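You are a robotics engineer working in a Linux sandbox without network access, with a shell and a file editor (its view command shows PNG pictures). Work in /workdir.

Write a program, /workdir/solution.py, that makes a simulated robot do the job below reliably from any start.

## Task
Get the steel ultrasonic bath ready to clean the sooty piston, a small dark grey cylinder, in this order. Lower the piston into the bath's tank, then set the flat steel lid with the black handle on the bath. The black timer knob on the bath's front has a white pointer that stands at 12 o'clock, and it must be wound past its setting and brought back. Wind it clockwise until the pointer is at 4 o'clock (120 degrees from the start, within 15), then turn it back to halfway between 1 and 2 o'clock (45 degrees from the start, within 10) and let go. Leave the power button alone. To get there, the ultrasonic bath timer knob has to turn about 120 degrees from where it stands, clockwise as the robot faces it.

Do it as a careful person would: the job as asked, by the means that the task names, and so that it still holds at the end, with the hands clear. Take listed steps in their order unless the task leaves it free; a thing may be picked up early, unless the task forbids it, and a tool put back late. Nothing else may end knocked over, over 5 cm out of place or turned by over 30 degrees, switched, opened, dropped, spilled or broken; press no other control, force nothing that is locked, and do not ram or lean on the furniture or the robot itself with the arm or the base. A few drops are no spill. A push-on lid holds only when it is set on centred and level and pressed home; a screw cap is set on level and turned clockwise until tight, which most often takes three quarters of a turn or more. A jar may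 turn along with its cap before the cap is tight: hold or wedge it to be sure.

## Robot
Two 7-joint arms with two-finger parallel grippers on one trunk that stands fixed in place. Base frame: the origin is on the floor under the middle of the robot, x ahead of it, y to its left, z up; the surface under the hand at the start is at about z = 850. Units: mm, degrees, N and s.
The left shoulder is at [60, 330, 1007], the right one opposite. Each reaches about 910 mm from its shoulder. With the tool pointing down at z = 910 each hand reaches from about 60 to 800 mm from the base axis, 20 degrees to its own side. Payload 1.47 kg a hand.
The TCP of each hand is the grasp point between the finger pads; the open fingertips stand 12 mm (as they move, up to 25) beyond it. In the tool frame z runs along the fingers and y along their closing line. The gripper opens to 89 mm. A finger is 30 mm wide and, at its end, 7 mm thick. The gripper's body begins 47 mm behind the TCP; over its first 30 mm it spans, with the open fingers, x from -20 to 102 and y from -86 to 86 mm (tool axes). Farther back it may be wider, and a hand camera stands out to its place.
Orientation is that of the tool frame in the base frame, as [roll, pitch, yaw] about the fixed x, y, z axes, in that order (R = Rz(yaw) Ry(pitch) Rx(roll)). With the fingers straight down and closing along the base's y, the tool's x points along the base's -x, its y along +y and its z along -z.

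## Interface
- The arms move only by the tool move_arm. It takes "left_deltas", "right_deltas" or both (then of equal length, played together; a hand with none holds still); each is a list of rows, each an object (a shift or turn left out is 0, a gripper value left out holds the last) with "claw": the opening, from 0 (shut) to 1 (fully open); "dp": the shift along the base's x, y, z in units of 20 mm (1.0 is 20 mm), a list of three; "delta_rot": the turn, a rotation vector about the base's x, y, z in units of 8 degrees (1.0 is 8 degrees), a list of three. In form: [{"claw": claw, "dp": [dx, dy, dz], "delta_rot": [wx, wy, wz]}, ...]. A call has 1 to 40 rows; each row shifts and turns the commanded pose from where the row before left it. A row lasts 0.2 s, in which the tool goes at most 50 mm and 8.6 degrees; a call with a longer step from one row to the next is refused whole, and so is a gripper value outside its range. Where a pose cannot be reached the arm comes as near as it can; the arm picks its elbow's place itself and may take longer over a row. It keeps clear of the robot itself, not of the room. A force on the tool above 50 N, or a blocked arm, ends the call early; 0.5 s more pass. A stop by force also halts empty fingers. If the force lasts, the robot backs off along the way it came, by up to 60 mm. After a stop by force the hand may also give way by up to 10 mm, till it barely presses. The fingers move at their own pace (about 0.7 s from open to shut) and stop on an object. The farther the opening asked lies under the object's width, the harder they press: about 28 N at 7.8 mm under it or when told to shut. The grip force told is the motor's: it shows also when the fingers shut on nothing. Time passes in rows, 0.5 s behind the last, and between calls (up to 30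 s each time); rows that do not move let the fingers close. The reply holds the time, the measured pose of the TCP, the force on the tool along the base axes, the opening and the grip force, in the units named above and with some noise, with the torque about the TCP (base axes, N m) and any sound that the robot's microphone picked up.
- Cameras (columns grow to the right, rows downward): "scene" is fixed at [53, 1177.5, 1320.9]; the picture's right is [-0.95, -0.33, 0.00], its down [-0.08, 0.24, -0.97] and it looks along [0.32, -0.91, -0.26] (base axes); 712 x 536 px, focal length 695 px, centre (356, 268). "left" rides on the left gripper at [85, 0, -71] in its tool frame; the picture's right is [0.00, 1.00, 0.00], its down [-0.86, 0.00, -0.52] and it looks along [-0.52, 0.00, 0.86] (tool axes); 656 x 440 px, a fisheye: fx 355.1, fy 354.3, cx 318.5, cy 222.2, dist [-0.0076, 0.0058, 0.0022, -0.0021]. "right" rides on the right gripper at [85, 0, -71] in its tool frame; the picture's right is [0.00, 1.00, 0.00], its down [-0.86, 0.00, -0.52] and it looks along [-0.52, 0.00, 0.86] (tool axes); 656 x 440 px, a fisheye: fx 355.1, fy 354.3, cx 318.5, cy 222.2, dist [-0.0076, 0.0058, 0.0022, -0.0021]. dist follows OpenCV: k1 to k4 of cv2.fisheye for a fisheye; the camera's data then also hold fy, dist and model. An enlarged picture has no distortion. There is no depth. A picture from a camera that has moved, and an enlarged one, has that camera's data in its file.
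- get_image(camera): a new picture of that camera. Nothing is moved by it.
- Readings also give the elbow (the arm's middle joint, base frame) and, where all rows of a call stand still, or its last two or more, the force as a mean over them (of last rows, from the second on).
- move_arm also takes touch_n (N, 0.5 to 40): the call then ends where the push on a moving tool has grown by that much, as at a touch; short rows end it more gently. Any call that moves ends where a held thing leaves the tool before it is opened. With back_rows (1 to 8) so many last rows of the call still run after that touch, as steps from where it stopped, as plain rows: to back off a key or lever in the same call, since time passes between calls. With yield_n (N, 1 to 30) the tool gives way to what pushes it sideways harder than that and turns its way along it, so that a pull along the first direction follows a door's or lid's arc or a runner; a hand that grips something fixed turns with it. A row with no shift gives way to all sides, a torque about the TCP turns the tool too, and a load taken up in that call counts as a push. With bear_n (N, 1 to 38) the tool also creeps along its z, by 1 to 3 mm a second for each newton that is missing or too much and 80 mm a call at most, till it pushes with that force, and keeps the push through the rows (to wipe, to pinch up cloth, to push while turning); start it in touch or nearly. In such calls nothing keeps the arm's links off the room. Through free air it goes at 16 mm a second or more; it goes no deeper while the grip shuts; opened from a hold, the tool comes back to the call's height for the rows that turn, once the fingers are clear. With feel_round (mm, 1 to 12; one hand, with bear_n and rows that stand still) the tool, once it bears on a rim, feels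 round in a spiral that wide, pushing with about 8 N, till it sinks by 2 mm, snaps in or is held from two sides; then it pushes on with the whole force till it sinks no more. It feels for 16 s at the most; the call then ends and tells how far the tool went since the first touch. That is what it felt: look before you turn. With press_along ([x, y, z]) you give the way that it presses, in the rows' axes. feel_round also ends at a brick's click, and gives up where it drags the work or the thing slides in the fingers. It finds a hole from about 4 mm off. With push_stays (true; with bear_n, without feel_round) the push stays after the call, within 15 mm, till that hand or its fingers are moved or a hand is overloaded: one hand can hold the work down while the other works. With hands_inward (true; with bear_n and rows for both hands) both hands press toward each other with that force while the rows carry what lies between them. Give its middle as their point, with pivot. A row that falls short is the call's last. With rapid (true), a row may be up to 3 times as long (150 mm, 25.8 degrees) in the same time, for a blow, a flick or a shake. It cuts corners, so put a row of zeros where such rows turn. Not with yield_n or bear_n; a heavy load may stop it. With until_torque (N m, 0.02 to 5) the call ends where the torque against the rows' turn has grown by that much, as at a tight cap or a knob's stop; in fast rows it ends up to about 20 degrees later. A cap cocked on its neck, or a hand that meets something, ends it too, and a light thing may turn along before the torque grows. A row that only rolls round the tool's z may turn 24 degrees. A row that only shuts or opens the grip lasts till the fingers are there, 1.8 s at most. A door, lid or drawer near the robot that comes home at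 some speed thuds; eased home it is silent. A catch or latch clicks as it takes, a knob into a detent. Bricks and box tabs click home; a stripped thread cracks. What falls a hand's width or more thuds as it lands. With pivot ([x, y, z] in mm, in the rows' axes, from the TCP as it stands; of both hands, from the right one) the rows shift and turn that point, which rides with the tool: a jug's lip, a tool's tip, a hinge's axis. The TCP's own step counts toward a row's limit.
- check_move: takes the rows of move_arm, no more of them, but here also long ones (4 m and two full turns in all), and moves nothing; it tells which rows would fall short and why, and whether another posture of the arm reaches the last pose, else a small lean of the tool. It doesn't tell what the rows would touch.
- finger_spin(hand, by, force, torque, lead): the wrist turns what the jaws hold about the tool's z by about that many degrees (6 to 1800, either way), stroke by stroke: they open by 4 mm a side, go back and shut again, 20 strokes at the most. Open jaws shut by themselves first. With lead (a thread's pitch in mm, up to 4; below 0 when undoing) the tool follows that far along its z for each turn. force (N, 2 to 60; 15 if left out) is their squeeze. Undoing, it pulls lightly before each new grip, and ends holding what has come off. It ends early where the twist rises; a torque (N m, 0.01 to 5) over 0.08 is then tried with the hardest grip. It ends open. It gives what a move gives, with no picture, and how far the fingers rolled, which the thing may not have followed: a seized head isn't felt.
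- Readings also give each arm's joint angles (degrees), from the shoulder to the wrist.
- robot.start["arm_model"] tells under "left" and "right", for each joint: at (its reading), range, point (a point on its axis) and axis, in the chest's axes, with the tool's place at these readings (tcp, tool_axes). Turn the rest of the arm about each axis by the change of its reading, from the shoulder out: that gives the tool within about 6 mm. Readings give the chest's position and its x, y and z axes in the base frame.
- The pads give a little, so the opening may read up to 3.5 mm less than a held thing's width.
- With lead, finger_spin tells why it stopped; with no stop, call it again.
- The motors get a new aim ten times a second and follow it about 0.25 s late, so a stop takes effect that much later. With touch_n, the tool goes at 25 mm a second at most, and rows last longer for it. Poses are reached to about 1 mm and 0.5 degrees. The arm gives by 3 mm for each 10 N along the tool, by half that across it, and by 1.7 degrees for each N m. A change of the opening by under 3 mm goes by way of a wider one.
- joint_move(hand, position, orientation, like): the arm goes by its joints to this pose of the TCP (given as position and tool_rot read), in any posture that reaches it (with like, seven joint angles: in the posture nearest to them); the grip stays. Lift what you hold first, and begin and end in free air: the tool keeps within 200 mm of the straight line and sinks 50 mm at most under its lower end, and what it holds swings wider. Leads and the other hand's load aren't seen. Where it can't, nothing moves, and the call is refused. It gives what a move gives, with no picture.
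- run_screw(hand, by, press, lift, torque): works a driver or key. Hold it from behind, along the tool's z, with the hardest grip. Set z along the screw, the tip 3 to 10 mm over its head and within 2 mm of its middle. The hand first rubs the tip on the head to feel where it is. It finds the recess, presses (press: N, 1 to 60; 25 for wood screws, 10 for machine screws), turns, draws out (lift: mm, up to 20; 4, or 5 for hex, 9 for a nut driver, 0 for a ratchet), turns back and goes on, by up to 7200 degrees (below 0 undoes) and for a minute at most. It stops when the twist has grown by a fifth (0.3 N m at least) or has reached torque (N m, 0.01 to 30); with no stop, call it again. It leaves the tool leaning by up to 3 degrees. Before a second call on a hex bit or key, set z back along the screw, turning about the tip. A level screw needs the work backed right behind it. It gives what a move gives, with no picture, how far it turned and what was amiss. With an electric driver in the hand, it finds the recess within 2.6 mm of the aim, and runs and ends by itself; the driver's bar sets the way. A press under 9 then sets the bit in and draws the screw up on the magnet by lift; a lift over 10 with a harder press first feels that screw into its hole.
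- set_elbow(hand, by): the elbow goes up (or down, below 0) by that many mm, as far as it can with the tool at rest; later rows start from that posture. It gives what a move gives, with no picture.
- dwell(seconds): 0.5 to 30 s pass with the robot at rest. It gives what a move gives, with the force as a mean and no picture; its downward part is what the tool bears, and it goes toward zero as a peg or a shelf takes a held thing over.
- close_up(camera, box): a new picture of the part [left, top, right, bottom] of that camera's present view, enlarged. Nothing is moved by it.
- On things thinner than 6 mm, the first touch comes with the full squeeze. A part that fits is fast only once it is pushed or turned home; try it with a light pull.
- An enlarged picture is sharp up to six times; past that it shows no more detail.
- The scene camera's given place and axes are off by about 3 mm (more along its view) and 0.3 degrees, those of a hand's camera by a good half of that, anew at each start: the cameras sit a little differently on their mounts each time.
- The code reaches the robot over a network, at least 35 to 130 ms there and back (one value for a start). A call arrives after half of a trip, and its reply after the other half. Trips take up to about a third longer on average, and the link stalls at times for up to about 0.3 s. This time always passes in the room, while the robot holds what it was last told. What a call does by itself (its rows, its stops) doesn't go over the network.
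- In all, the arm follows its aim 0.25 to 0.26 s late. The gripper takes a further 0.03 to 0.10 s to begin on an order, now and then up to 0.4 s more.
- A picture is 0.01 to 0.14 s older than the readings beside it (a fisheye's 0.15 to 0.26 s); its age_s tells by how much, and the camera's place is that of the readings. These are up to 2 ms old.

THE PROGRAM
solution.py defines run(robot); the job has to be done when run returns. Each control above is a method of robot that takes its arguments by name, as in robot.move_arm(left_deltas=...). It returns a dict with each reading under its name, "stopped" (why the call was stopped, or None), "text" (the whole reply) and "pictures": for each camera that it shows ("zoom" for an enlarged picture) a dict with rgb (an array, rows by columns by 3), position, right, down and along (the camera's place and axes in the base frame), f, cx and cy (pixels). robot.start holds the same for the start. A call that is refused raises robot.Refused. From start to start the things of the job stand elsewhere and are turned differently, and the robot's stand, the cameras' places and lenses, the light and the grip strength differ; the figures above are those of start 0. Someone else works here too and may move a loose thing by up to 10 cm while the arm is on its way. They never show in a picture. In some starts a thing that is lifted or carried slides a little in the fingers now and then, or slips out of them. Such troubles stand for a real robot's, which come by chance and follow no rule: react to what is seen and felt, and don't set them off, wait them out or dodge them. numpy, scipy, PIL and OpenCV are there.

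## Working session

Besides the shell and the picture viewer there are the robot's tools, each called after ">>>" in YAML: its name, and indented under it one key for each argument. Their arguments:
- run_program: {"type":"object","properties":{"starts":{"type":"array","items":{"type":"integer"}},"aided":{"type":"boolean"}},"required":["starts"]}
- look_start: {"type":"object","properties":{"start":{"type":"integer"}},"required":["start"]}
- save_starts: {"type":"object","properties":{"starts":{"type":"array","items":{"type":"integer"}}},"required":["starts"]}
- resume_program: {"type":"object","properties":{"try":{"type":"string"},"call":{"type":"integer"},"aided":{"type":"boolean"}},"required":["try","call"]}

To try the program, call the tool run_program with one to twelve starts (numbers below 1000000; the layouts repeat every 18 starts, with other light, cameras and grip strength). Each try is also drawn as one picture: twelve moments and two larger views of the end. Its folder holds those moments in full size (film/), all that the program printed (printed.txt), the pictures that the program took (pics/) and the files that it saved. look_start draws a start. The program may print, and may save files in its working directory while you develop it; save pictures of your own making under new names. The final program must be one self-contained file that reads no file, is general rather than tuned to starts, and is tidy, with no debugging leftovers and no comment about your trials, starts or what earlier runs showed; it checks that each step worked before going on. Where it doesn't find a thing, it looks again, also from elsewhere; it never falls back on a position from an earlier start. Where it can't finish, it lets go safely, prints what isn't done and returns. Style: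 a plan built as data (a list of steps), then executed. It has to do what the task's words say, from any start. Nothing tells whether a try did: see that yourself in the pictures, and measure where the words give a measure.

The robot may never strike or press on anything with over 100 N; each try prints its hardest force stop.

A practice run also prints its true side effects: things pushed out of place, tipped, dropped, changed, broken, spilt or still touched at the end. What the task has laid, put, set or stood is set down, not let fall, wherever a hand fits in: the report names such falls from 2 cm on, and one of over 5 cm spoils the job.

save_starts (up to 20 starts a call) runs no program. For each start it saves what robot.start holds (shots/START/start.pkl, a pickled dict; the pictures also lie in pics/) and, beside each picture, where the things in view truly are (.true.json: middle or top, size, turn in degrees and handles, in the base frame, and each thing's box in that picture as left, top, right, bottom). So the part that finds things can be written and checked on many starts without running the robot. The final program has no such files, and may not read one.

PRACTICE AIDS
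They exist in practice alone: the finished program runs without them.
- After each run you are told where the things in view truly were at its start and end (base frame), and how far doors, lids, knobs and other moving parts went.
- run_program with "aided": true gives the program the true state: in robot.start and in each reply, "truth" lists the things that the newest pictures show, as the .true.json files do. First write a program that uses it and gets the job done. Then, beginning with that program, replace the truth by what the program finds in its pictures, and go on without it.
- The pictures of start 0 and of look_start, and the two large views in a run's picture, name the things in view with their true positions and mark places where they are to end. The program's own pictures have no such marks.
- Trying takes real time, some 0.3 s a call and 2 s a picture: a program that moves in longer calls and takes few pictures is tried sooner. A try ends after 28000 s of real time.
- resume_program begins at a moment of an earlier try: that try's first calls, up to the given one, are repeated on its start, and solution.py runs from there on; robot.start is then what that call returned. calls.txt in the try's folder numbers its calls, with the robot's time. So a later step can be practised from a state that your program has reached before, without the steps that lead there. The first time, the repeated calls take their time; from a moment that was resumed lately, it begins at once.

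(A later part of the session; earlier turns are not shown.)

```bash
cd /workdir/dev; cat mk.sh; cat dev_mount.py; cat p0_head.py p3_plan.py p4_job.py
```

```text
#!/bin/bash
cd /workdir/dev
cat p0_head.py p1_core.py p1_things.py p2_hand.py p3_plan.py p4_job.py $1 > /workdir/solution.py
python -m py_compile /workdir/solution.py && python -m pyflakes /workdir/solution.py 2>/dev/null; wc -l /workdir/solution.py

# ================= DEV: let the piston go over the mount (practice only)
_first = [True]
def _drop(job):
    if not _first[0]: return Job.lower_piston(job)
    _first[0] = False; hand = job.way.hand
    rng = np.random.default_rng(int(abs(hand.pose[0, 3] * 977 + hand.pose[1, 3] * 131)))
    x, y = rng.uniform(10, 120), -np.sign(hand.shoulder[1]) * rng.uniform(-40, 170)
    tilt = rng.choice([55, 60, 65]); z = 790 if tilt == 0 else rng.uniform(800, 830)
    b = hand.bearing(np.array([x, y, 0]))
    top = placed(x, y, 1140, b) @ downward(13)
    hand.move(ready_above(hand.aim)); hand.swing_to(top, hand.follow([[top]])[0][0])
    hand.move(placed(x, y, z, b) @ downward(13 + tilt * 0.8))
    hand.grip(80); hand.move(top)
    print('dev: let go at', round(x), round(y), round(z), tilt)
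    job.carrying = False; job.last_known = shift(300, y, BENCH); job.views = []; hand.grip(89)
    raise Trouble('dev')
PLAN = [s._replace(action=_drop, back_to='find the piston') if s.name.startswith('lower') else s for s in PLAN[:7]]
"""Ready the ultrasonic bath: piston into the tank, lid on, timer wound and brought back.

Lengths are in mm and angles in degrees. A pose is a 4 x 4 matrix in the base frame.
"""
from collections import Counter, namedtuple
from functools import partial
from itertools import product

import cv2
import numpy as np
from scipy import ndimage
from scipy.spatial.transform import Rotation

BENCH = 850.0

# The blank plate that the robot's arms stand on, below the bench's edge; what rolls off the bench may land on it.
MOUNT, MOUNT_FRONT = 740.0, 165.0

# The bath's frame: origin in the middle of the rim, x from the front to the back, z up.
BATH_HEIGHT = 180.0
BATH_HALF = np.array([88.0, 135.0])
TANK_HALF = np.array([60.0, 107.0])
TANK_DEPTH = 120.0
KNOB_AT = np.array([-88.0, -34.0, -148.0])
KNOB_RADIUS, KNOB_LENGTH = 11.0, 16.0
DISPLAY_AT, DISPLAY_HALF = np.array([-89.0, 47.0, -148.5]), np.array([14.0, 30.0])
BUTTON_AT = np.array([-91.0, -95.0, -154.0])

# The lid's frame: origin in the middle of its underside, y along the handle.
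LID_HALF = np.array([84.0, 131.0])
LID_THICK = 3.0
BAR_HEIGHT, BAR_WIDTH = 25.0, 8.0

# The piston's frame: origin in its middle, z up; when it lies on its side, y is along its axis.
PISTON_RADIUS, PISTON_HEIGHT = 20.0, 47.0

FULL_OPENING = 89.0
ELBOW_STRAIGHT = 22.0
HANDS = ("left", "right")


class Trouble(Exception):
    """A step did not work out; the text says what was seen or felt, and any views show how things stand now."""

    def __init__(self, text, views=()):
        super().__init__(text)
        self.views = views


class Blocked(Trouble):
    """The hand met something, could not get there or cannot see from there; another way may do better."""


# ---------------------------------------------------------------- geometry

def shift(x=0.0, y=0.0, z=0.0):
    pose = np.eye(4)
    pose[:3, 3] = x, y, z
    return pose


def turn(axis, degrees):
    pose = np.eye(4)
    pose[:3, :3] = Rotation.from_euler(axis, degrees, degrees=True).as_matrix()
    return pose


def placed(x, y, z, yaw):
    return shift(x, y, z) @ turn("z", yaw)


def downward(lean=0.0):
    """Fingers down, camera on the +x side; a lean swings the fingertips toward +x."""
    return turn("y", -lean) @ turn("x", 180)


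def raised(pose, by):
    return shift(z=by) @ pose


def backed(pose, by):
    return pose @ shift(z=-by)


def carry(pose, points):
    """Points of a pose's own frame in the outer frame; poses may be stacked."""
    return points @ np.swapaxes(pose[..., :3, :3], -1, -2) + pose[..., None, :3, 3]


def heading(vector):
    return float(np.degrees(np.arctan2(vector[1], vector[0])))


def apart(pose, other):
    """The level distance between two poses."""
    return float(np.linalg.norm(pose[:2, 3] - other[:2, 3]))


def within(pose, frame, half):
    return bool((np.abs((pose[:3, 3] - frame[:3, 3]) @ frame[:3, :2]) < half).all())


def wrapped(angle, period=360.0):
    return (angle + period / 2) % period - period / 2


def difference(start, end):
    """The shift and the rotation vector that take one pose to another."""
    spin = Rotation.from_matrix(end[:3, :3] @ start[:3, :3].T).as_rotvec(degrees=True)
    return end[:3, 3] - start[:3, 3], spin


def subdivided(route, step, step_degrees):
    """The poses along a route, after its first, in steps no longer than those given."""
    poses = []
    for start, end in zip(route, route[1:]):
        move, spin = difference(start, end)
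        count = int(np.ceil(max(np.linalg.norm(move) / step, np.linalg.norm(spin) / step_degrees, 1e-6)))
        for part in np.arange(1, count + 1) / count:
            pose = shift(*(start[:3, 3] + part * move))
            pose[:3, :3] = Rotation.from_rotvec(part * spin, degrees=True).as_matrix() @ start[:3, :3]
            poses.append(pose)
    return poses


def box_points(xs, ys, zs, spacing=12.0):
    """Points on the edges of a box."""
    axes = [np.linspace(low, high, 2 + int(abs(high - low) / spacing)) for low, high in (xs, ys, zs)]
    grid = np.stack(np.meshgrid(*axes), -1).reshape(-1, 3)
    on_side = sum(np.isin(grid[:, i], (axis[0], axis[-1])) for i, axis in enumerate(axes))
    return grid[on_side >= 2]


def fingertip(opening):
    """How far the fingertips stand beyond the TCP."""
    return 25.0 - 13.0 * (opening / FULL_OPENING) ** 2.6


def finger_points(opening):
    tip, half = fingertip(opening), opening / 2
    one = np.vstack([box_points((-15.5, 15.5), (half, half + 7), (tip - 10, tip)),
                     box_points((-10, 10), (half, half + 14), (tip - 55, tip - 10))])
    return np.vstack([one, one * (1, -1, 1)])


def hand_points(opening):
    """The outline of the gripper, its camera and the wrist in the tool frame."""
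    knuckle, back = 54 + 0.39 * opening, -38 - 0.3 * opening
    return np.vstack([
        finger_points(opening),
        box_points((-8, 8), (-knuckle, knuckle), (back - 10, back + 5)),
        box_points((-22, 22), (-51, 51), (-70, -47)),
        box_points((-29, 29), (-51, 51), (-120, -85)),
        box_points((-38, 38), (-48, 48), (-250, -135), 30),
        box_points((-53, -30), (-16, 16), (-116, -80), 5),
        carry(shift(85, 0, -71) @ turn("y", -31), box_points((-13, 13), (-14, 14), (-26, 0))),
    ])


def bath_gap(points):
    """The distance from points in the bath's frame to the bath's walls, rim and knob."""
    side, up = np.abs(points[..., :2]), points[..., 2]
    outside = np.linalg.norm(np.maximum(side - BATH_HALF, 0), axis=-1) + np.minimum((side - BATH_HALF).max(-1), 0)
    across = np.maximum(outside, (TANK_HALF - side).min(-1))
    to_knob = np.linalg.norm(points - KNOB_AT + (KNOB_LENGTH / 2, 0, 0), axis=-1) - KNOB_RADIUS - 3
    return np.minimum(np.where((up > 0) & (across > 0), np.hypot(up, across), np.maximum(up, across)), to_knob)


# ---------------------------------------------------------------- kinematics

class Arm:
    """One arm's joints, for judging routes before they are driven."""

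    def __init__(self, start, name):
        model = start["arm_model"][name]
        chest = np.array(start["chest axes"])
        origin = np.array(start["chest position"])
        self.at = np.array(model["at"])
        self.low, self.high = np.array(model["range"]).T
        self.low[3] = ELBOW_STRAIGHT
        self.points = np.array(model["point"]) @ chest + origin
        self.axes = np.array(model["axis"]) @ chest
        self.axes /= np.linalg.norm(self.axes, axis=1, keepdims=True)
        self.tool = shift(*(np.array(model["tcp"]) @ chest + origin))
        self.tool[:3, :3] = Rotation.from_matrix((np.array(model["tool_axes"]) @ chest).T).as_matrix()
        self.shoulder = self.points[0]

    def bearing(self, point):
        return heading(point[:2] - self.shoulder[:2])

    def forward(self, joints):
        """Tool poses and Jacobians (metres, radians) for a stack of joint angles."""
        chain = np.tile(np.eye(4), (len(joints), 1, 1))
        points, axes = [], []
        for point, axis, change in zip(self.points, self.axes, (joints - self.at).T):
            points.append(chain[:, :3, :3] @ point + chain[:, :3, 3])
            axes.append(chain[:, :3, :3] @ axis)
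            link = np.tile(np.eye(4), (len(joints), 1, 1))
            link[:, :3, :3] = Rotation.from_rotvec(np.outer(change, axis), degrees=True).as_matrix()
            link[:, :3, 3] = point - link[:, :3, :3] @ point
            chain = chain @ link
        tool = chain @ self.tool
        points, axes = np.stack(points, 1), np.stack(axes, 1)
        linear = np.cross(axes, tool[:, None, :3, 3] - points) / 1000
        return tool, np.concatenate([linear, axes], 2).transpose(0, 2, 1)

    def solve(self, joints, targets, rounds):
        """Damped least squares from the joints given, easing off the joints' limits."""
        for left in range(rounds, -1, -1):
            tool, jacobian = self.forward(joints)
            spin = Rotation.from_matrix(targets[:, :3, :3] @ tool[:, :3, :3].transpose(0, 2, 1)).as_rotvec()
            error = np.hstack([(targets[:, :3, 3] - tool[:, :3, 3]) / 1000, spin])
            if not left:
                return joints, np.linalg.norm(error * (1000, 1000, 1000, 300, 300, 300), axis=1)
            inverse = jacobian.transpose(0, 2, 1) @ np.linalg.inv(
                jacobian @ jacobian.transpose(0, 2, 1) + 1e-4 * np.eye(6))
            ease = 0.2 * (np.maximum(self.low + 35 - joints, 0) - np.maximum(joints - self.high + 35, 0))
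            wish = np.radians(ease)[..., None] * (left > 1)
            step = np.degrees(wish + inverse @ (error[..., None] - jacobian @ wish))[..., 0]
            step /= np.maximum(np.abs(step).max(1, keepdims=True) / 15, 1)
            joints = np.clip(joints + step, self.low, self.high)

    def postures(self, poses, swing):
        """Elbow-up joint angles for each pose, the elbow swung aside by about the angle given."""
        bearings = [self.bearing(pose[:3, 3] - 150 * pose[:3, 2]) for pose in poses]
        joints = np.tile([0.0, -10, 0, 95, 0, 80, 0], (len(poses), 1))
        joints[:, 0] = (np.array(bearings) + swing) * np.sign(self.axes[0, 2])
        joints[:, 2] = -swing * np.sign(self.axes[0, 2])
        joints[:, 1] -= abs(swing) / 3
        tools, _ = self.forward(joints)
        own = tools[:, :3, :3].transpose(0, 2, 1) @ poses[:, :3, :3]
        roll = np.degrees(np.arctan2(own[:, 1, 0] - own[:, 0, 1], own[:, 0, 0] + own[:, 1, 1]))
        joints[:, 6] = np.clip(roll * np.sign(self.axes[6] @ self.tool[:3, 2]), -160, 160)
        return self.solve(joints, poses, 25)[0]

    def follow(self, routes):
        """For each route: the best joints to begin it with, and the least margin to a joint's limit on it."""
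        paths = [[route[0]] + subdivided(route, 50, 15) for route in routes]
        length = max(map(len, paths))
        paths = np.array([path + path[-1:] * (length - len(path)) for path in paths])
        swings = (0, -60, 60)
        first = np.vstack([self.postures(paths[:, 0], swing) for swing in swings])
        joints, margin = first, np.full(len(first), np.inf)
        for targets in np.tile(paths, (len(swings), 1, 1, 1)).transpose(1, 0, 2, 3):
            joints, miss = self.solve(joints, targets, 4)
            room = np.minimum(joints - self.low, self.high - joints).min(1)
            margin = np.minimum(margin, np.where(miss < 2, room, -miss))
        margin, first = margin.reshape(len(swings), -1), first.reshape(len(swings), -1, 7)
        best, each = (np.minimum(margin, 25) - np.abs(swings)[:, None] / 20).argmax(0), np.arange(len(routes))
        return first[best, each], margin[best, each]


# ---------------------------------------------------------------- choosing grasps

# A way to handle a thing. Its route is a function of the bath's pose and the thing's, so that
# it can be laid anew after each closer look.
Way = namedtuple("Way", "hand kind route width clearance cost")
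PistonRoute = namedtuple("PistonRoute", "ready hover take lift front over inside put away")
MovingRoute = namedtuple("MovingRoute", "ready hover take lift front put")
LidRoute = namedtuple("LidRoute", "ready hover take clear lift front over low put out look")
KnobRoute = namedtuple("KnobRoute", "ready look take back forth")

PISTON_ROOM, PISTON_RELEASE = 26.0, 14.0
HANDLE_OPENING = 24.0
KNOB_OPENING = 2 * KNOB_RADIUS + 12
STROKE = 44.0


def gap_to_bath(bath, poses, points):
    return bath_gap(carry(np.linalg.inv(bath) @ np.array(poses), points)).min()


def gap_to_bench_edge(take, points):
    """For a grasp below the bench: how far the hand, coming and going, stays on the robot's side of it."""
    if take[2, 3] > BENCH:
        return np.inf
    swept = carry(np.array([take, backed(take, 60)]), points)
    return MOUNT_FRONT - swept[swept[..., 2] < BENCH + 10, 0].max()


def ranked(ways, bath, thing, blocked):
    """The ways that the arms can follow, best first, each with the joints to begin it with."""
    rated = []
    for name in HANDS:
        own = [way for way in ways if way.hand.name == name and way.clearance > 2]
        if not own:
            continue
        for way, joints, margin in zip(own, *own[0].hand.follow([list(way.route(bath, thing)) for way in own])):
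            if margin > 2:
                score = np.sqrt(min(margin / 25, 1)) + np.sqrt(min(way.clearance / 12, 1))
                rated.append((score - way.cost - 0.5 * blocked[name, way.kind], way, joints))
    return [(way, joints) for _, way, joints in sorted(rated, key=lambda entry: -entry[0])]


def tank_spot(bath, hand, grasp, width, height):
    """Where on the tank's floor the piston, held by this grasp, leaves the most room, and that room."""
    points = carry(grasp, hand_points(width + PISTON_RELEASE))
    facing = wrapped(hand.bearing(bath[:3, 3]) - heading(bath[:3, 0]))
    spots = np.array([placed(x, y, height / 2 - TANK_DEPTH, yaw) for x, y, yaw in product(
        range(14, 37, 2), (-15, 0, 15), (0, facing / 2, facing, facing * 1.5))])
    behind = PISTON_RADIUS if PISTON_HEIGHT in (width, height) else PISTON_HEIGHT / 2
    room = np.minimum(bath_gap(carry(spots, points)).min(1), TANK_HALF[0] - behind - spots[:, 0, 3])
    reach = np.linalg.norm((bath @ spots)[:, :2, 3] - hand.shoulder[:2], axis=1)
    best = np.argmax(room - 0.02 * reach - 0.05 * np.abs(spots[:, 1, 3]))
    return spots[best], room[best]


def piston_route(yaw, grasp, spot, bath, piston):
    take, put = piston @ turn("z", yaw) @ grasp, bath @ spot @ grasp
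    over, facing = PISTON_HEIGHT / 2 + 25, heading(spot[:3, 0])
    front = bath @ placed(-150, 0, over, facing) @ grasp
    return PistonRoute(
        ready=ready_above(take), hover=raised(take, 110), take=take,
        lift=raised(take, bath[2, 3] + over - piston[2, 3]), front=front,
< truncated lines 337-530 >
...not where it was seen")
        self.bath = found.pose

    def rate_outside(self, views, pose, stance):
        """What speaks for the piston being here, before the bath: its looks, and nearness to where it last was."""
        if within(pose, self.bath, BATH_HALF + 14) or (pose - self.bath)[:3, 3] @ self.bath[:3, 0] > 0:
            return -1.0
        near = 0.0 if self.last_known is None else np.clip(1.5 - apart(pose, self.last_known) / 200, 0, 1)
        doubt = sum(apart(pose, spot) < 30 and stance is seen_as for spot, seen_as in self.mistaken)
        return piston_looks(views, pose, stance) + 0.15 * (near - doubt)

    def rate_in_tank(self, views, pose, stance):
        return 0.15 * (apart(pose, self.last_known) < 30) if within(pose, self.bath, TANK_HALF - 12) else -1.0

    def seek_outside(self, views):
        floors = (BENCH, WORKSPACE), (MOUNT, MOUNT_AREA)
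        return best_of(seek_piston(views, *floor, self.rate_outside, 0.9) for floor in floors)

    def find_piston(self):
        places = [] if self.last_known is None else [self.last_known, shift(*MOUNT_AREA[0], MOUNT)]
        self.thing, _, self.stance = self.search(self.seek_outside, *places, sure=1.05)
        if self.last_known is None:
            self.last_known = self.first_place = self.thing

    def sight_piston_from_above(self):
        """From close by it has to look like the piston, and no other stance may fit it clearly better."""
        views, floor = [self.way.hand.view()], self.thing[2, 3] - self.stance.height / 2
        found = piston_near(views, self.thing, self.stance, 10, piston_looks)
        around = self.thing[:2, 3], (27, 27)
        if found.match < 0.8 or seek_piston(views, floor, around, piston_looks, found.match + 0.12):
            self.mistaken.append((self.thing, self.stance))
            raise Trouble("the piston is not as it was seen", views)
        self.thing = self.last_known = found.pose

    def sight_piston_between_fingers(self):
        """Only on the bench: farther down, the bench's edge may hide it from the camera."""
        if self.thing[2, 3] < BENCH:
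            return
        found = piston_near([self.way.hand.view()], self.thing, self.stance, 6, lambda *_: 0.0)
        if found.match < 0.45:
            self.mistaken.append((self.thing, self.stance))
            raise Trouble("the piston is not between the fingers")
        self.thing = self.last_known = found.pose

    def close_on_thing(self):
        hand = self.way.hand
        hand.grip(0)
        hand.rest()
        if not hand.holds(self.way.width):
            raise Trouble(f"the fingers closed to {hand.opening:.0f} mm, not to {self.way.width:.0f}")

    def carry_on(self, *route, **pace):
        self.way.hand.move(*route, **pace)
        if not self.way.hand.holds(self.way.width):
            raise Trouble("it is no longer held as it was taken")

    def take_piston(self):
        hand = self.way.hand
        hand.grip(self.way.width + PISTON_ROOM)
        if hand.feel(self.route.hover, step=5):
            raise Blocked("the hand met something above the piston")
        self.sight_piston_from_above()
        if hand.feel(raised(self.route.take, 40), self.route.take, step=5):
            raise Blocked("the fingers met something beside the piston")
        self.sight_piston_between_fingers()
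        if hand.distance_to(self.route.take) > 3:
            hand.move(self.route.take, step=5)
        self.close_on_thing()
        self.carrying = True
        self.carry_on(self.route.lift, step=30)

    def set_piston_down(self, approach, put):
        """Lower the piston till it rests where it is meant to, and let go."""
        hand = self.way.hand
        touched = hand.feel(*approach, step=5) or hand.feel(put, raised(put, -10), force=3, step=1.5)
        if not touched or hand.distance_to(put) > 18:
            raise Blocked("the piston did not come to rest where it should")
        hand.grip(self.way.width + PISTON_RELEASE)
        self.carrying, self.last_known = False, hand.pose @ np.linalg.inv(self.route.take) @ self.thing

    def move_piston(self):
        """Take the piston, set it down in the open and find it there."""
        self.begin(moving_ways(self.hands, self.bath, self.thing, self.stance, self.first_place))
        self.take_piston()
        hand, route = self.way.hand, self.route
        hand.feel(route.front, step=5)
        below = raised(hand.aim, route.put[2, 3] - hand.aim[2, 3])
        self.set_piston_down([raised(below, 8)], below)
        hand.move(ready_above(hand.aim))
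        hand.grip(FULL_OPENING)
        self.views = []
        self.find_piston()

    def reach_for_piston(self):
        """Bring a hand over the piston; where none can take it from there into the tank, move it first."""
        try:
            self.begin(piston_ways(self.hands, self.bath, self.thing, self.stance))
        except Trouble:
            self.mistaken.append((self.thing, self.stance))
            self.move_piston()
            self.begin(piston_ways(self.hands, self.bath, self.thing, self.stance))

    def lower_piston(self):
        hand, route = self.way.hand, self.route
        self.carry_on(route.front, route.over, step=30)
        piston = box_points((-25, 25), (-25, 25), (-30, 25))
        self.measure_bath(hand.view(held=[carry(np.linalg.inv(route.take) @ self.thing, piston)]))
        route = self.route
        self.set_piston_down([route.over, route.inside, backed(route.put, 8)], route.put)
        hand.move(backed(hand.aim, 40), route.over, step=15)
        hand.grip(FULL_OPENING)

    def look_into_tank(self):
        hand, route = self.way.hand, self.route
        if hand.distance_to(route.over) > 10:
            hand.move(route.away, route.over)
        self.tank_view = hand.view()
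        hand.move(route.away)
        self.measure_bath(self.tank_view)

    def check_piston(self):
        tank = self.bath[:2, 3], (120, 120)
        if not seek_piston([self.tank_view], self.bath[2, 3] - TANK_DEPTH, tank, self.rate_in_tank, 0.58):
            raise Trouble("the piston is not to be seen in the tank")
        self.last_known = None

    def find_lid(self):
        before_bath = self.bath @ shift(-250, 0, -BATH_HEIGHT)
        self.thing = self.last_known = self.search(
            partial(seek_lid, bath=self.bath), self.last_known, before_bath, self.bath).pose

    def pick_lid(self):
        hand = self.begin(lid_ways(self.hands, self.bath, self.thing))
        hand.move(self.route.hover)
        found = seek_lid([hand.view()], self.bath)
        if not found or apart(found.pose, self.thing) > 20:
            raise Trouble("the lid is not where it was seen")
        turned = abs(wrapped(heading(found.pose[:, 0]) - heading(self.thing[:, 0]))) > 90
        self.thing = found.pose @ turn("z", 180 * turned)
        take = self.route.take
        hand.grip(HANDLE_OPENING)
        hand.move(backed(take, 40))
        if hand.feel(take):
            if hand.distance_to(take) > 8:
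                raise Blocked("the fingers met something before they were round the handle")
            hand.move(backed(hand.aim, 3))
        if fit(lid_outline, self.thing, [hand.view()], (6, 6, 6, 0, 0, 2)).match < 0.5:
            raise Trouble("the lid is not under the fingers")
        self.close_on_thing()
        self.carrying = True
        self.carry_on(self.route.clear, step=10)

    def levelled_route(self):
        """The lid's route, made up for any turn that the lid has taken between the fingers."""
        hand, route = self.way.hand, self.route
        outline = partial(outline_in, np.linalg.inv(route.put) @ self.bath, lid_outline)
        found = fit(outline, hand.pose, [hand.view()], (4, 2, 5, 1, 18, 1), 8)
        if found.match > 0.6 and np.linalg.norm(difference(hand.pose, found.pose)[1]) > 3:
            slide = np.linalg.inv(found.pose) @ hand.pose
            levelled = {name: getattr(route, name) @ slide for name in ("front", "over", "low", "put")}
            if hand.can_drive(levelled.values()):
                return route._replace(**levelled)
        return route

    def set_lid(self):
        hand = self.way.hand
        self.carry_on(self.route.lift, self.route.front, step=25, step_degrees=6)
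        route = self.levelled_route()
        self.carry_on(route.front, route.over, step=25, step_degrees=6)
        low = route.low
        if hand.feel(raised(route.over, low[2, 3] - route.over[2, 3]), force=4):
            hand.move(raised(hand.aim, 8))
            low = raised(low, hand.aim[2, 3] - low[2, 3])
        if hand.feel(low, force=3):
            raise Blocked("the lid met something over the bath")
        if not hand.feel(raised(route.put, -10), step=1.5) or hand.pose[2, 3] > route.put[2, 3] + 22:
            raise Blocked("the lid did not come to rest on the rim")
        hand.grip(HANDLE_OPENING)
        self.carrying = False
        self.last_known = self.bath
        hand.move(backed(hand.aim, 40), step=15)
        hand.move(route.look, step=25)
        hand.grip(FULL_OPENING)

    def check_lid(self):
        self.views = [self.way.hand.view()]
        self.find_lid()
        miss = np.linalg.norm((self.thing - self.bath)[:3, 3])
        twist = abs(wrapped(heading(self.thing[:, 0]) - heading(self.bath[:, 0]), 180))
        if miss > 9 or twist > 4:
            raise Trouble(f"the lid is off by {miss:.0f} mm and {twist:.0f} degrees", self.views)

    def face_knob(self):
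        self.thing = self.bath @ shift(*KNOB_AT)
        hand = self.begin(knob_ways(self.hands))
        hand.move(self.route.look)
        self.thing = knob_near(hand.view(), self.thing, 7)
        hand.grip(KNOB_OPENING)

    def reach_round_knob(self):
        hand = self.way.hand
        if hand.feel(self.route.take):
            short = hand.distance_to(self.route.take)
            if short > 5:
                raise Blocked("the fingers met something before they were round the knob")
            self.thing = self.thing @ shift(-short - 2.5)
            hand.move(self.route.take)

    def roll_round_knob(self, angle):
        hand, knob = self.way.hand, self.thing
        grasp = np.linalg.inv(knob) @ self.route.take
        now = Rotation.from_matrix((np.linalg.inv(knob) @ hand.aim @ np.linalg.inv(grasp))[:3, :3])
        angles = np.linspace(now.as_rotvec(degrees=True)[0], angle, 2 + int(STROKE / 4))[1:]
        hand.move(*(knob @ turn("x", part) @ grasp for part in angles))

    def stroke_knob(self, angle):
        hand = self.way.hand
        self.reach_round_knob()
        self.roll_round_knob(-angle / 2)
        self.close_on_thing()
        self.roll_round_knob(angle / 2)
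        hand.grip(KNOB_OPENING)
        self.roll_round_knob(0)
        hand.move(self.route.look, step=10)

    def turn_knob(self, target):
        """Turn in short strokes and read the pointer after each, since a detent may draw the freed knob on."""
        for strokes_left in range(6, -1, -1):
            missing = target - pointer_angle(self.way.hand.view(), self.thing)
            if abs(missing) < (4 if strokes_left else 7):
                return
            if not strokes_left:
                raise Trouble(f"the pointer stayed {abs(missing):.0f} degrees from its mark")
            self.stroke_knob(np.clip(missing, -STROKE, STROKE))

    def leave_knob(self):
        self.way.hand.move(self.route.ready)
        self.way.hand.grip(FULL_OPENING)

    def put_back(self):
        """Set what is held down where it was taken from, or else right below."""
        hand, route = self.way.hand, self.route
        try:
            hand.withdraw()
            over_bath = hand.distance_to(self.bath) < np.linalg.norm((ready_above(route.front) - self.bath)[:3, 3])
            hand.move(*[route.front] * int(over_bath), route.lift, raised(route.take, 25), step=25)
        except Blocked as trouble:
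            print(f"On the way back: {trouble}.")
        hand.feel(raised(hand.aim, min(BENCH, route.take[2, 3] - 10) - hand.aim[2, 3]), force=4, step=5)

    def get_clear(self, trouble):
        """After a trouble: let go safely and bring the working hand up into free air."""
        self.views = trouble.views
        if self.way is None or self.way.hand.parked:
            return
        hand = self.way.hand
        self.blocked[hand.name, self.way.kind] += isinstance(trouble, Blocked)
        try:
            hand.rest()
            if self.carrying and hand.opening < 3:
                self.last_known = shift(*hand.pose[:2, 3], BENCH)
            elif self.carrying:
                self.put_back()
        except Trouble as further:
            print(f"While putting it back: {further}.")
        self.carrying = False
        try:
            if hand.squeeze > 3:
                hand.grip(min(max(hand.opening, self.way.width) + 12, FULL_OPENING))
            hand.withdraw()
            hand.grip(FULL_OPENING)
        except Trouble as further:
            print(f"While getting clear: {further}.")


# ---------------------------------------------------------------- the plan

Step = namedtuple("Step", "name action back_to")
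WOUND, SETTING = 120.0, 45.0
TRIES = 7

PLAN = [
    Step("find the bath", Job.find_bath, "find the bath"),
    Step("find the piston", Job.find_piston, "find the piston"),
    Step("reach for the piston", Job.reach_for_piston, "find the piston"),
    Step("pick up the piston", Job.take_piston, "find the piston"),
    Step("lower the piston into the tank", Job.lower_piston, "look into the tank"),
    Step("look into the tank", Job.look_into_tank, "find the bath"),
    Step("see the piston in the tank", Job.check_piston, "find the piston"),
    Step("find the lid", Job.find_lid, "find the lid"),
    Step("pick up the lid", Job.pick_lid, "find the lid"),
    Step("set the lid on the bath", Job.set_lid, "see the lid square on the bath"),
    Step("see the lid square on the bath", Job.check_lid, "find the lid"),
    Step("face the timer knob", Job.face_knob, "face the timer knob"),
    Step("wind the knob to 4 o'clock", partial(Job.turn_knob, target=WOUND), "face the timer knob"),
    Step("turn the knob back to its setting", partial(Job.turn_knob, target=SETTING), "face the timer knob"),
    Step("take the hand away", Job.leave_knob, "take the hand away"),
]


def run(robot):
    job = Job(robot)
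    names = [step.name for step in PLAN]
    failures, index = Counter(), 0
    while index < len(PLAN):
        step = PLAN[index]
        try:
            step.action(job)
            index += 1
        except Trouble as trouble:
            print(f"Could not {step.name}: {trouble}.")
            job.get_clear(trouble)
            failures[step.name] += 1
            index = names.index(step.back_to)
            if failures[step.name] >= TRIES:
                print("Not done: " + "; ".join(names[index:]) + ".")
                return
    print("Done: the piston is in the tank, the lid is on and the timer is set.")
```

```bash
cd /workdir/dev; ./mk.sh; awk 'length>120' ../solution.py; sed -n 335,540p <(cat p0_head.py p3_plan.py p4_job.py)
```

```text
1391 /workdir/solution.py
            spot, room = tank_spot(bath, hand, grasp, width, stance.height)
            points = hand_points(width + PISTON_ROOM)
            for number, yaw in enumerate(yaws):
                route = partial(piston_route, yaw, grasp, spot)
                take = route(bath, piston).take
                aside = wrapped(heading(take[:2, 0]) - hand.bearing(piston[:3, 3]))
                beside_bath = carry(np.linalg.inv(bath) @ take, points)[:, 0].max() > -BATH_HALF[0] - 15
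                gap = min(gap_to_bath(bath, [take], points) / 2, gap_to_bench_edge(take, points))
                ways.append(Way(hand, ("piston", width, number), route, width, clearance=min(room, gap),
                                cost=lean / 100 + abs(aside) / 900 + 0.5 * beside_bath))
    return ways


def moving_route(grasp, spot, rise, bath, piston):
    take = piston @ grasp
    put = shift(*(spot - piston)[:3, 3]) @ take
    lift = raised(take, put[2, 3] + rise - take[2, 3])
    return MovingRoute(ready_above(take), raised(take, 110), take, lift, raised(put, rise), put)


def moving_ways(hands, bath, piston, stance, first_place):
    """Grasps for drawing the piston low from the bath's wall, or else for carrying it back to its first place."""
    spot, rise = first_place, 200
    if within(piston, bath, BATH_HALF + 100):
        spot, rise = bath @ shift(-BATH_HALF[0] - 115, np.clip((np.linalg.inv(bath) @ piston)[1, 3], -60, 0)), 8
    spot, ways = shift(*spot[:2, 3], BENCH + stance.height / 2), []
    for hand, lean in product(hands, (0, 15, 25, 35, 45)):
        for width, yaws in piston_grips(hand, piston, stance).items():
            points = hand_points(width + PISTON_ROOM)
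            for number, yaw in enumerate(yaws):
                grasp = turn("z", yaw) @ downward(lean) @ shift(z=6 - fingertip(width))
                route = partial(moving_route, grasp, spot, rise)
                poses = route(bath, piston)
                gap = gap_to_bath(bath, [poses.take, poses.hover, poses.put], points) / 1.5
                ways.append(Way(hand, ("moving", width, number), route, width,
                                clearance=min(gap, gap_to_bench_edge(poses.take, points)),
                                cost=(lean if piston[2, 3] > BENCH else -lean) / 200))
    return ways


def lid_grasp(side, tip, lean):
    """The deepest grasp of the handle that keeps the fingers off the plate, in the lid's frame."""
    grasp = shift(z=BAR_HEIGHT) @ turn("y", -tip) @ turn("z", side) @ downward(lean)
    lowest = carry(grasp, finger_points(HANDLE_OPENING))[:, 2].min()
    return grasp @ shift(z=(LID_THICK + 3.5 - lowest) / grasp[2, 2])


def lid_route(flip, grasp, shoulders, bath, lid):
    """The lid comes in from the front and a little from the left, and is centred just over the rim."""
    take = lid @ turn("z", flip) @ grasp
    hover, put = backed(take, 110) @ shift(25), bath @ grasp
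    ending = raised(put, 8), put, backed(put, 40), bath @ shift(-110, 0, 115) @ grasp @ shift(25)
    if lid[2, 3] > bath[2, 3] - 20:
        return LidRoute(ready_above(hover), hover, take, *[raised(take, 8)] * 4, *ending)
    away = min((lid[:2, 3] - shoulder[:2] for shoulder in shoulders), key=np.linalg.norm)
    away *= max(340 / np.linalg.norm(away) - 1, 0)
    level = placed(*(lid[:2, 3] + away), bath[2, 3] + 30, heading(lid[:3, 0]) + flip)
    return LidRoute(ready_above(hover), hover, take, raised(take, 25), level @ grasp,
                    bath @ shift(-210, 25, 30) @ grasp, bath @ shift(0, 25, 30) @ grasp, *ending)


def lid_ways(hands, bath, lid):
    ways = []
    slants = (0, 0), (14, 0), (24, 0), (24, 12), (24, -12), (32, 0), (32, 12), (32, -12)
    for hand, flip, side, (tip, lean) in product(hands, (0, 180), (-90, 90), slants):
        route = partial(lid_route, flip, lid_grasp(side, tip, lean), [other.shoulder for other in hands])
        poses = route(bath, lid)
        swing = abs(wrapped(heading(lid[:3, 0]) + flip - heading(bath[:3, 0])))
        if swing < 45 or lid[2, 3] < bath[2, 3] - 20:
            gap = min(gap_to_bath(bath, [poses.hover], hand_points(FULL_OPENING)),
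                      gap_to_bath(bath, [poses.take], hand_points(HANDLE_OPENING)))
            ways.append(Way(hand, ("lid", flip, side), route, BAR_WIDTH,
                            clearance=gap, cost=tip / 100 + abs(lean) / 100 + swing / 900))
    return ways


def knob_route(pitch, bath, knob):
    """The fingers come slanting from above; the camera, under them, faces the pointer."""
    grasp = downward(90 - pitch) @ turn("z", 180)
    fingers = carry(grasp, finger_points(2 * KNOB_RADIUS))
    grasp = shift(-3.5 - fingers[:, 0].max(), 0, -18 - fingers[:, 2].min()) @ grasp
    return KnobRoute(
        ready=ready_above(knob @ shift(-100) @ grasp), look=knob @ shift(-45) @ grasp, take=knob @ grasp,
        back=knob @ turn("x", -STROKE / 2) @ grasp, forth=knob @ turn("x", STROKE / 2) @ grasp)


def knob_ways(hands):
    return [Way(hand, ("knob", pitch), partial(knob_route, pitch), 2 * KNOB_RADIUS, 12, (pitch - 45) / 200)
            for hand, pitch in product(hands, (45, 52, 59, 66))]


# ---------------------------------------------------------------- the steps

BENCH_PARTS = [(620, 0), (330, 300), (330, -300), (600, 450), (600, -450), (250, 650), (250, -650)]


class Job:
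    """What is known about the things, and the steps that handle them."""

    def __init__(self, robot):
        self.hands = [Hand(robot, name) for name in HANDS]
        for hand in self.hands:
            hand.calibrate(robot.start["pictures"][hand.name])
        self.views = [hand.view(robot.start["pictures"][hand.name]) for hand in self.hands]
        self.bath = self.thing = self.stance = None
        self.way = self.first_place = self.last_known = self.tank_view = None
        self.carrying = False
        self.blocked = Counter()
        self.mistaken = []

    @property
    def route(self):
        return self.way.route(self.bath, self.thing)

    def make_room_for(self, hand):
        for other in self.hands:
            if other is not hand:
                other.park()

    def begin(self, ways):
        """Choose a way of handling the thing and bring its hand to where it starts."""
        self.way = None
        for way, joints in ranked(ways, self.bath, self.thing, self.blocked)[:8]:
            route = way.route(self.bath, self.thing)
            self.make_room_for(way.hand)
            try:
                way.hand.swing_to(route.ready, joints)
            except Blocked:
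                continue
            if way.hand.can_drive(route):
                self.way = way
                return way.hand
        raise Trouble("neither hand has a way to it")

    def outlooks(self, places, stand_off):
        """The latest wide views; then new ones, of the places given and of every part of the bench."""
        if self.views:
            yield self.views
        parts = [shift(x, y, BENCH) for x, y in BENCH_PARTS]
        if places:
            parts.sort(key=partial(apart, places[0]))
        for place in places + parts:
            point = place[:3, 3]
            for hand in sorted(self.hands, key=lambda hand: np.linalg.norm(point - hand.shoulder) + 120 * hand.parked):
                pose = hand.outlook(point, stand_off)
                try:
                    self.make_room_for(hand)
                    hand.swing_to(pose, hand.follow([[pose]])[0][0])
                except Blocked:
                    continue
                hand.rest()
                self.views = [hand.view()]
                yield self.views
                break

    def search(self, seek, *places, stand_off=60, sure=0.0):
        """Look about till something is found that matches well enough to be sure; else take the best."""
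        best = None
        for views in self.outlooks([place for place in places if place is not None], stand_off):
            best = best_of([best, seek(views)])
            if best and best.match > sure:
                break
        if not best:
            raise Trouble("it is not to be seen from any side")
        return best

    def find_bath(self):
        self.bath = self.search(seek_bath, self.bath, stand_off=350).pose

    def measure_bath(self, view):
        """Measure the bath's place anew in a close view from above."""
        found = fit(bath_outline, self.bath, [view], (8, 8, 0, 0, 0, 3))
        if found.match < 0.6 or found.seen < 0.4:
            raise Trouble("the bath is not where it was seen")
        self.bath = found.pose

    def rate_outside(self, views, pose, stance):
        """What speaks for the piston being here, before the bath: its looks, and nearness to where it last was."""
        if within(pose, self.bath, BATH_HALF + 14) or (pose - self.bath)[:3, 3] @ self.bath[:3, 0] > 0:
            return -1.0
        near = 0.0 if self.last_known is None else np.clip(1.5 - apart(pose, self.last_known) / 200, 0, 1)
        doubt = sum(apart(pose, spot) < 30 and stance is seen_as for spot, seen_as in self.mistaken)
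        return piston_looks(views, pose, stance) + 0.15 * (near - doubt)

    def rate_in_tank(self, views, pose, stance):
        return 0.15 * (apart(pose, self.last_known) < 30) if within(pose, self.bath, TANK_HALF - 12) else -1.0

    def seek_outside(self, views):
        floors = (BENCH, WORKSPACE), (MOUNT, MOUNT_AREA)
        return best_of(seek_piston(views, *floor, self.rate_outside, 0.9) for floor in floors)

    def find_piston(self):
        places = [] if self.last_known is None else [self.last_known, shift(*MOUNT_AREA[0], MOUNT)]
        self.thing, _, self.stance = self.search(self.seek_outside, *places, sure=1.05)
        if self.last_known is None:
            self.last_known = self.first_place = self.thing

    def sight_piston_from_above(self):
        """From close by it has to look like the piston, and no other stance may fit it clearly better."""
        views, floor = [self.way.hand.view()], self.thing[2, 3] - self.stance.height / 2
        found = piston_near(views, self.thing, self.stance, 10, piston_looks)
        around = self.thing[:2, 3], (27, 27)
        if found.match < 0.8 or seek_piston(views, floor, around, piston_looks, found.match + 0.12):
            self.mistaken.append((self.thing, self.stance))
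            raise Trouble("the piston is not as it was seen", views)
        self.thing = self.last_known = found.pose
```

```bash
cd /workdir/dev; cat p1_core.py p2_hand.py
```

```text
# ---------------------------------------------------------------- measuring edges in pictures

TONES = np.array([[1 / 3, 1 / 3, 1 / 3], [1.6, 0, -1.6], [-0.8, 1.6, -0.8]], np.float32)
LIGHT = 0
TRIALS = np.random.default_rng(0).uniform(-1, 1, (2500, 6)) * (np.arange(2500) > 0)[:, None]

Fit = namedtuple("Fit", "pose match seen")


class View:
    """A picture as log brightness and two log colour ratios, less a base tone, and its camera. Hidden parts are NaN."""

    def __init__(self, picture, offset=0.0, hidden=(), base=0.0):
        self.position = picture["position"] + offset
        self.axes = np.array([picture[key] for key in ("right", "down", "along")])
        self.focal = np.array([picture["f"], picture.get("fy", picture["f"])])
        self.centre = np.array([picture["cx"], picture["cy"]]) - 0.5
        self.fisheye = picture["dist"] if picture.get("model") == "fisheye" else None
        self.tones = np.log(cv2.GaussianBlur(picture["rgb"].astype(np.float32), (0, 0), 0.7) + 12) @ TONES.T - base
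        mask = np.zeros(self.tones.shape[:2], np.uint8)
        for points in hidden:
            pixels = np.clip(self.pixels(points), -5000, 5000).astype(np.int32)
            cv2.fillConvexPoly(mask, cv2.convexHull(pixels), 1)
        self.tones[cv2.dilate(mask, np.ones((5, 5))) > 0] = np.nan

    def pixels(self, points):
        local = (points - self.position) @ self.axes.T
        if self.fisheye is None:
            return self.centre + self.focal * local[..., :2] / np.maximum(local[..., 2:], 1e-3)
        aside = np.linalg.norm(local[..., :2], axis=-1, keepdims=True) + 1e-9
        angle = np.minimum(np.arctan2(aside, local[..., 2:]), 1.4)
        bent = angle * np.polyval([*self.fisheye[::-1], 1], angle ** 2)
        return self.centre + self.focal * local[..., :2] / aside * bent

    def at(self, pixels):
        grid = pixels.astype(np.float32).reshape(-1, pixels.shape[-2], 2)
        tones = cv2.remap(self.tones, grid, None, cv2.INTER_LINEAR, borderValue=(np.nan,) * 3)
        return tones.reshape(*pixels.shape[:-1], 3)

    def sample(self, points):
        return self.at(self.pixels(points))

    def eye(self, pose):
        """The camera's place in a thing's own frame."""
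        return (self.position - pose[:3, 3]) @ pose[:3, :3]


def pieces(curve, count):
    """A curve, given as a function on 0..1, as short pieces of five points each."""
    return curve(((np.arange(count)[:, None] + np.linspace(0.1, 0.9, 5)) / count)[..., None])


def line(start, end, count):
    return pieces(lambda part: (1 - part) * np.array(start) + part * np.array(end), count)


def arc(radius, height, count, first=0.0, last=360.0):
    def curve(part):
        angle = np.radians(first + part * (last - first))
        return np.concatenate([radius * np.cos(angle), radius * np.sin(angle), np.full_like(angle, height)], -1)
    return pieces(curve, count)


def rectangle(half, height, length, corner=4.0):
    x, y = half
    sides = [line((x, corner - y, 0), (x, y - corner, 0), max(round(2 * y / length), 1)),
             line((corner - x, y, 0), (x - corner, y, 0), max(round(2 * x / length), 1))]
    return np.vstack(sides + [side * (-1, -1, 1) for side in sides]) + (0, 0, height)


def nudged(pose, change):
    """A pose shifted along and turned about its own axes."""
    step = shift(*change[:3])
    step[:3, :3] = Rotation.from_rotvec(change[3:], degrees=True).as_matrix()
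    return pose @ step


def edge_normals(view, edges):
    pixels = view.pixels(edges)
    along = np.gradient(pixels, axis=1)
    return pixels, along[..., ::-1] * (1, -1) / (np.linalg.norm(along, axis=-1, keepdims=True) + 1e-9)


def edge_strength(view, edges, reach):
    """For each piece, how clear an edge (0 to 1) lies at each whole pixel within reach beside it."""
    pixels, normals = edge_normals(view, edges)
    offsets = np.arange(-reach - 1, reach + 2)[:, None]
    profile = view.at(pixels[:, :, None] + normals[:, :, None] * offsets).mean(1)
    contrast = np.linalg.norm(profile[:, 2:] - profile[:, :-2], axis=-1)
    return contrast / (contrast + 0.2)


def fit(outline, pose, views, spread, rounds=6):
    """Shift and turn a pose, within about the spread, till its outline lies on the pictures' edges."""
    spread = np.array(spread, float)
    for _ in range(rounds):
        trials, total = TRIALS * spread, np.zeros(len(TRIALS))
        for view in views:
            edges = outline(view.eye(pose))
            pixels, normals = edge_normals(view, carry(pose, edges))
            moved = view.pixels(carry(np.array([nudged(pose, unit) for unit in np.eye(6)]), edges[:, 2]))
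            slope = ((moved - pixels[:, 2]) * normals[:, 2]).sum(-1)
            inside = np.isfinite(view.at(pixels)).all((1, 2))
            if not inside.any():
                continue
            offsets = (trials @ slope[:, inside]).T
            reach = min(int(np.abs(offsets).max()) + 3, 150)
            strength = np.nan_to_num(edge_strength(view, carry(pose, edges[inside]), reach), nan=0.15)
            strength = ndimage.gaussian_filter1d(strength, max(offsets.std() / 5, 0.5), axis=1)
            rows = np.broadcast_to(np.arange(len(offsets))[:, None], offsets.shape)
            grid = np.stack([offsets + reach, rows], -1).astype(np.float32)
            total += cv2.remap(strength, grid, None, cv2.INTER_LINEAR).sum(0)
        total -= 0.1 * (TRIALS ** 2).sum(1)
        pose = nudged(pose, trials[np.argsort(-total)[:5]].mean(0))
        spread *= 0.55
    return judge(outline, pose, views)


def judge(outline, pose, views):
    """How far edges on the outline stand out from their surroundings, and how much of it is in sight."""
    gains, shares = [np.zeros(0)], []
    for view in views:
        strength = edge_strength(view, carry(pose, outline(view.eye(pose))), 7)
        on = strength[:, 6:9].max(1)
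        beside = np.nan_to_num(np.median(strength[:, [0, 1, 2, -3, -2, -1]], axis=1), nan=0.2)
        gains.append((on - beside)[np.isfinite(on)])
        shares.append(np.isfinite(on).mean())
    gains = np.concatenate(gains)
    return Fit(pose, np.minimum(gains, 0.35).sum() / 0.35 / max(len(gains), 1), max(shares))


# ---------------------------------------------------------------- driving a hand

READY_HEIGHT = BENCH + 290

# Farther right than this, a shelf may hang over the bench, and the wrist has to stay low.
SHELF_SIDE = -300.0


def ready_above(pose):
    return raised(pose, max(READY_HEIGHT - pose[2, 3], 0))


class Hand(Arm):
    """One arm as it is driven: its commanded pose, its readings and its camera."""

    def __init__(self, robot, name):
        super().__init__(robot.start, name)
        self.robot, self.name = robot, name
        self.camera_error, self.bench_tone = np.zeros(3), 0.0
        self.parked_from = None
        self.read(robot.start)
        self.aim = self.pose

    @property
    def parked(self):
        return self.parked_from is not None

    def call(self, control, **arguments):
        try:
            return getattr(self.robot, control)(**arguments)
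        except self.robot.Refused as refusal:
            raise Blocked(f"{control} was refused for the {self.name} hand: {refusal}") from None

    def read(self, reply):
        self.pose = shift(*reply[self.name + "_position"])
        self.pose[:3, :3] = Rotation.from_euler("xyz", reply[self.name + "_tool_rot"], degrees=True).as_matrix()
        self.opening = reply[self.name + "_grip_width"]
        self.squeeze = reply[self.name + "_gripper_force"]
        self.joints = np.array(reply[self.name + "_joint angles"])

    def calibrate(self, picture):
        """Measure the camera's colours by the bench under it, and its true place by the open fingers."""
        view = View(picture)
        ahead = np.array(list(product(range(100, 301, 10), range(-300, 301, 10), [0])))
        self.bench_tone = np.nanmedian(view.sample(ahead + (*view.position[:2], BENCH)), axis=0)
        fingers = fit(pads_outline, self.pose, [view], (6, 6, 6, 0, 0, 0), 7)
        if fingers.match > 0.6:
            self.camera_error = (self.pose[:3, 3] - fingers.pose[:3, 3]) @ self.pose[:3, :3]

    def view(self, picture=None, held=()):
        """What the camera sees past the fingers and past what they hold."""
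        picture = picture or self.call("get_image", camera=self.name)["pictures"][self.name]
        hidden = [carry(self.pose, part) for part in (*finger_hulls(self.opening), *held)]
        return View(picture, self.pose[:3, :3] @ self.camera_error, hidden, self.bench_tone)

    def rows(self, route, step, step_degrees):
        poses = [self.aim] + subdivided([self.aim, *route], step, step_degrees)
        steps = (difference(*pair) for pair in zip(poses, poses[1:]))
        return [{"dp": (move / 20).tolist(), "delta_rot": (spin / 8).tolist()} for move, spin in steps]

    def play(self, rows, **options):
        """Run rows; return why they were stopped, or None."""
        self.parked_from = None
        for first in range(0, len(rows), 40):
            reply = self.call("move_arm", **{self.name + "_deltas": rows[first:first + 40]}, **options)
            self.read(reply)
            if reply["stopped"]:
                self.aim = self.pose
                if "left the tool" in reply["stopped"]:
                    raise Trouble(f"it slipped out of the {self.name} hand")
                return reply["stopped"]
        return None

    def arrive(self, goal):
        """Put a part of each miss down to the commanded pose, so that no error builds up over many calls."""
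        self.aim = shift(*0.3 * (self.pose - goal)[:3, 3]) @ goal

    def move(self, *route, step=40.0, step_degrees=8.0):
        """Go through free air and come to rest at the route's end."""
        stopped = self.play(self.rows(route, step, step_degrees) + [{}, {}])
        if stopped:
            raise Blocked(f"the {self.name} hand was stopped: {stopped}")
        self.arrive(route[-1])
        miss, twist = map(np.linalg.norm, difference(self.pose, route[-1]))
        if miss > 8 or twist > 4:
            self.aim = self.pose
            raise Blocked(f"the {self.name} hand fell short by {miss:.0f} mm and {twist:.0f} degrees")

    def feel(self, *route, force=5.0, step=4.0):
        """Go slowly along a route; tell whether a touch ended it."""
        if self.play(self.rows(route, step, 3.0), touch_n=force):
            return True
        self.arrive(route[-1])
        return False

    def distance_to(self, pose):
        return np.linalg.norm(pose[:3, 3] - self.pose[:3, 3])

    def grip(self, opening):
        self.play([{"claw": opening / FULL_OPENING}])

    def holds(self, width, within=4.0):
        return abs(self.opening - width) < within

    def rest(self, seconds=0.5):
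        self.read(self.call("dwell", seconds=seconds))

    def can_drive(self, route):
        reply = self.call("check_move", **{self.name + "_deltas": self.rows(route, 1000, 90)})
        return "would fall short" not in reply["text"]

    def swing_to(self, pose, joints):
        """Go to a pose in free air, in the posture nearest to the joint angles given."""
        if self.parked:
            self.move(self.parked_from, step=50)
        angles = Rotation.from_matrix(pose[:3, :3]).as_euler("xyz", degrees=True)
        reply = self.call("joint_move", hand=self.name, position=pose[:3, 3].tolist(),
                          orientation=angles.tolist(), like=joints.tolist())
        self.read(reply)
        self.aim = self.pose
        if reply["stopped"]:
            raise Blocked(f"the {self.name} arm was stopped: {reply['stopped']}")

    def withdraw(self):
        """Back out along the fingers, then go up and toward the shoulder, to where the air is free."""
        rise = READY_HEIGHT - self.aim[2, 3]
        if rise > 5:
            out = backed(self.aim, min(rise, 140))
            reach = out[:2, 3] - self.shoulder[:2]
            self.move(out, shift(*reach * min(480 / np.linalg.norm(reach) - 1, 0)) @ ready_above(out), step=25)

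    def outlook(self, point, stand_off):
        """A pose high over the bench from which the camera sees a point clear of the fingers."""
        reach = np.linalg.norm(point[:2] - self.shoulder[:2])
        out = np.clip(reach - stand_off, 280, 470)
        height = BENCH + (310 if point[1] < SHELF_SIDE or point[2] < BENCH else 370)
        lean = np.clip(heading((height + 90 - point[2], reach - out - 55)) + 18, 0, 55)
        return placed(*self.shoulder[:2], height, self.bearing(point)) @ shift(out) @ downward(lean)

    def park(self):
        """Draw the hand back beside the robot, out of the other one's way."""
        if self.parked:
            return
        side = np.sign(self.shoulder[1])
        inward, outward = (self.shoulder[:2] + offset for offset in ((300, -60 * side), (110, 300 * side)))
        yaw = heading(self.pose[:2, 0]) - self.bearing(self.pose[:3, 3])
        if abs(self.joints[6]) > 100 or self.pose[2, 2] > -0.95:
            yaw = 0.0
        route = [placed(*spot, BENCH + height, self.bearing(spot) + yaw) @ downward()
                 for spot, height in ((inward, 300), (outward, 265))]
        joints, _ = self.follow([route])
        self.swing_to(route[0], joints[0])
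        self.move(route[1], step=50)
        self.parked_from = route[0]
```

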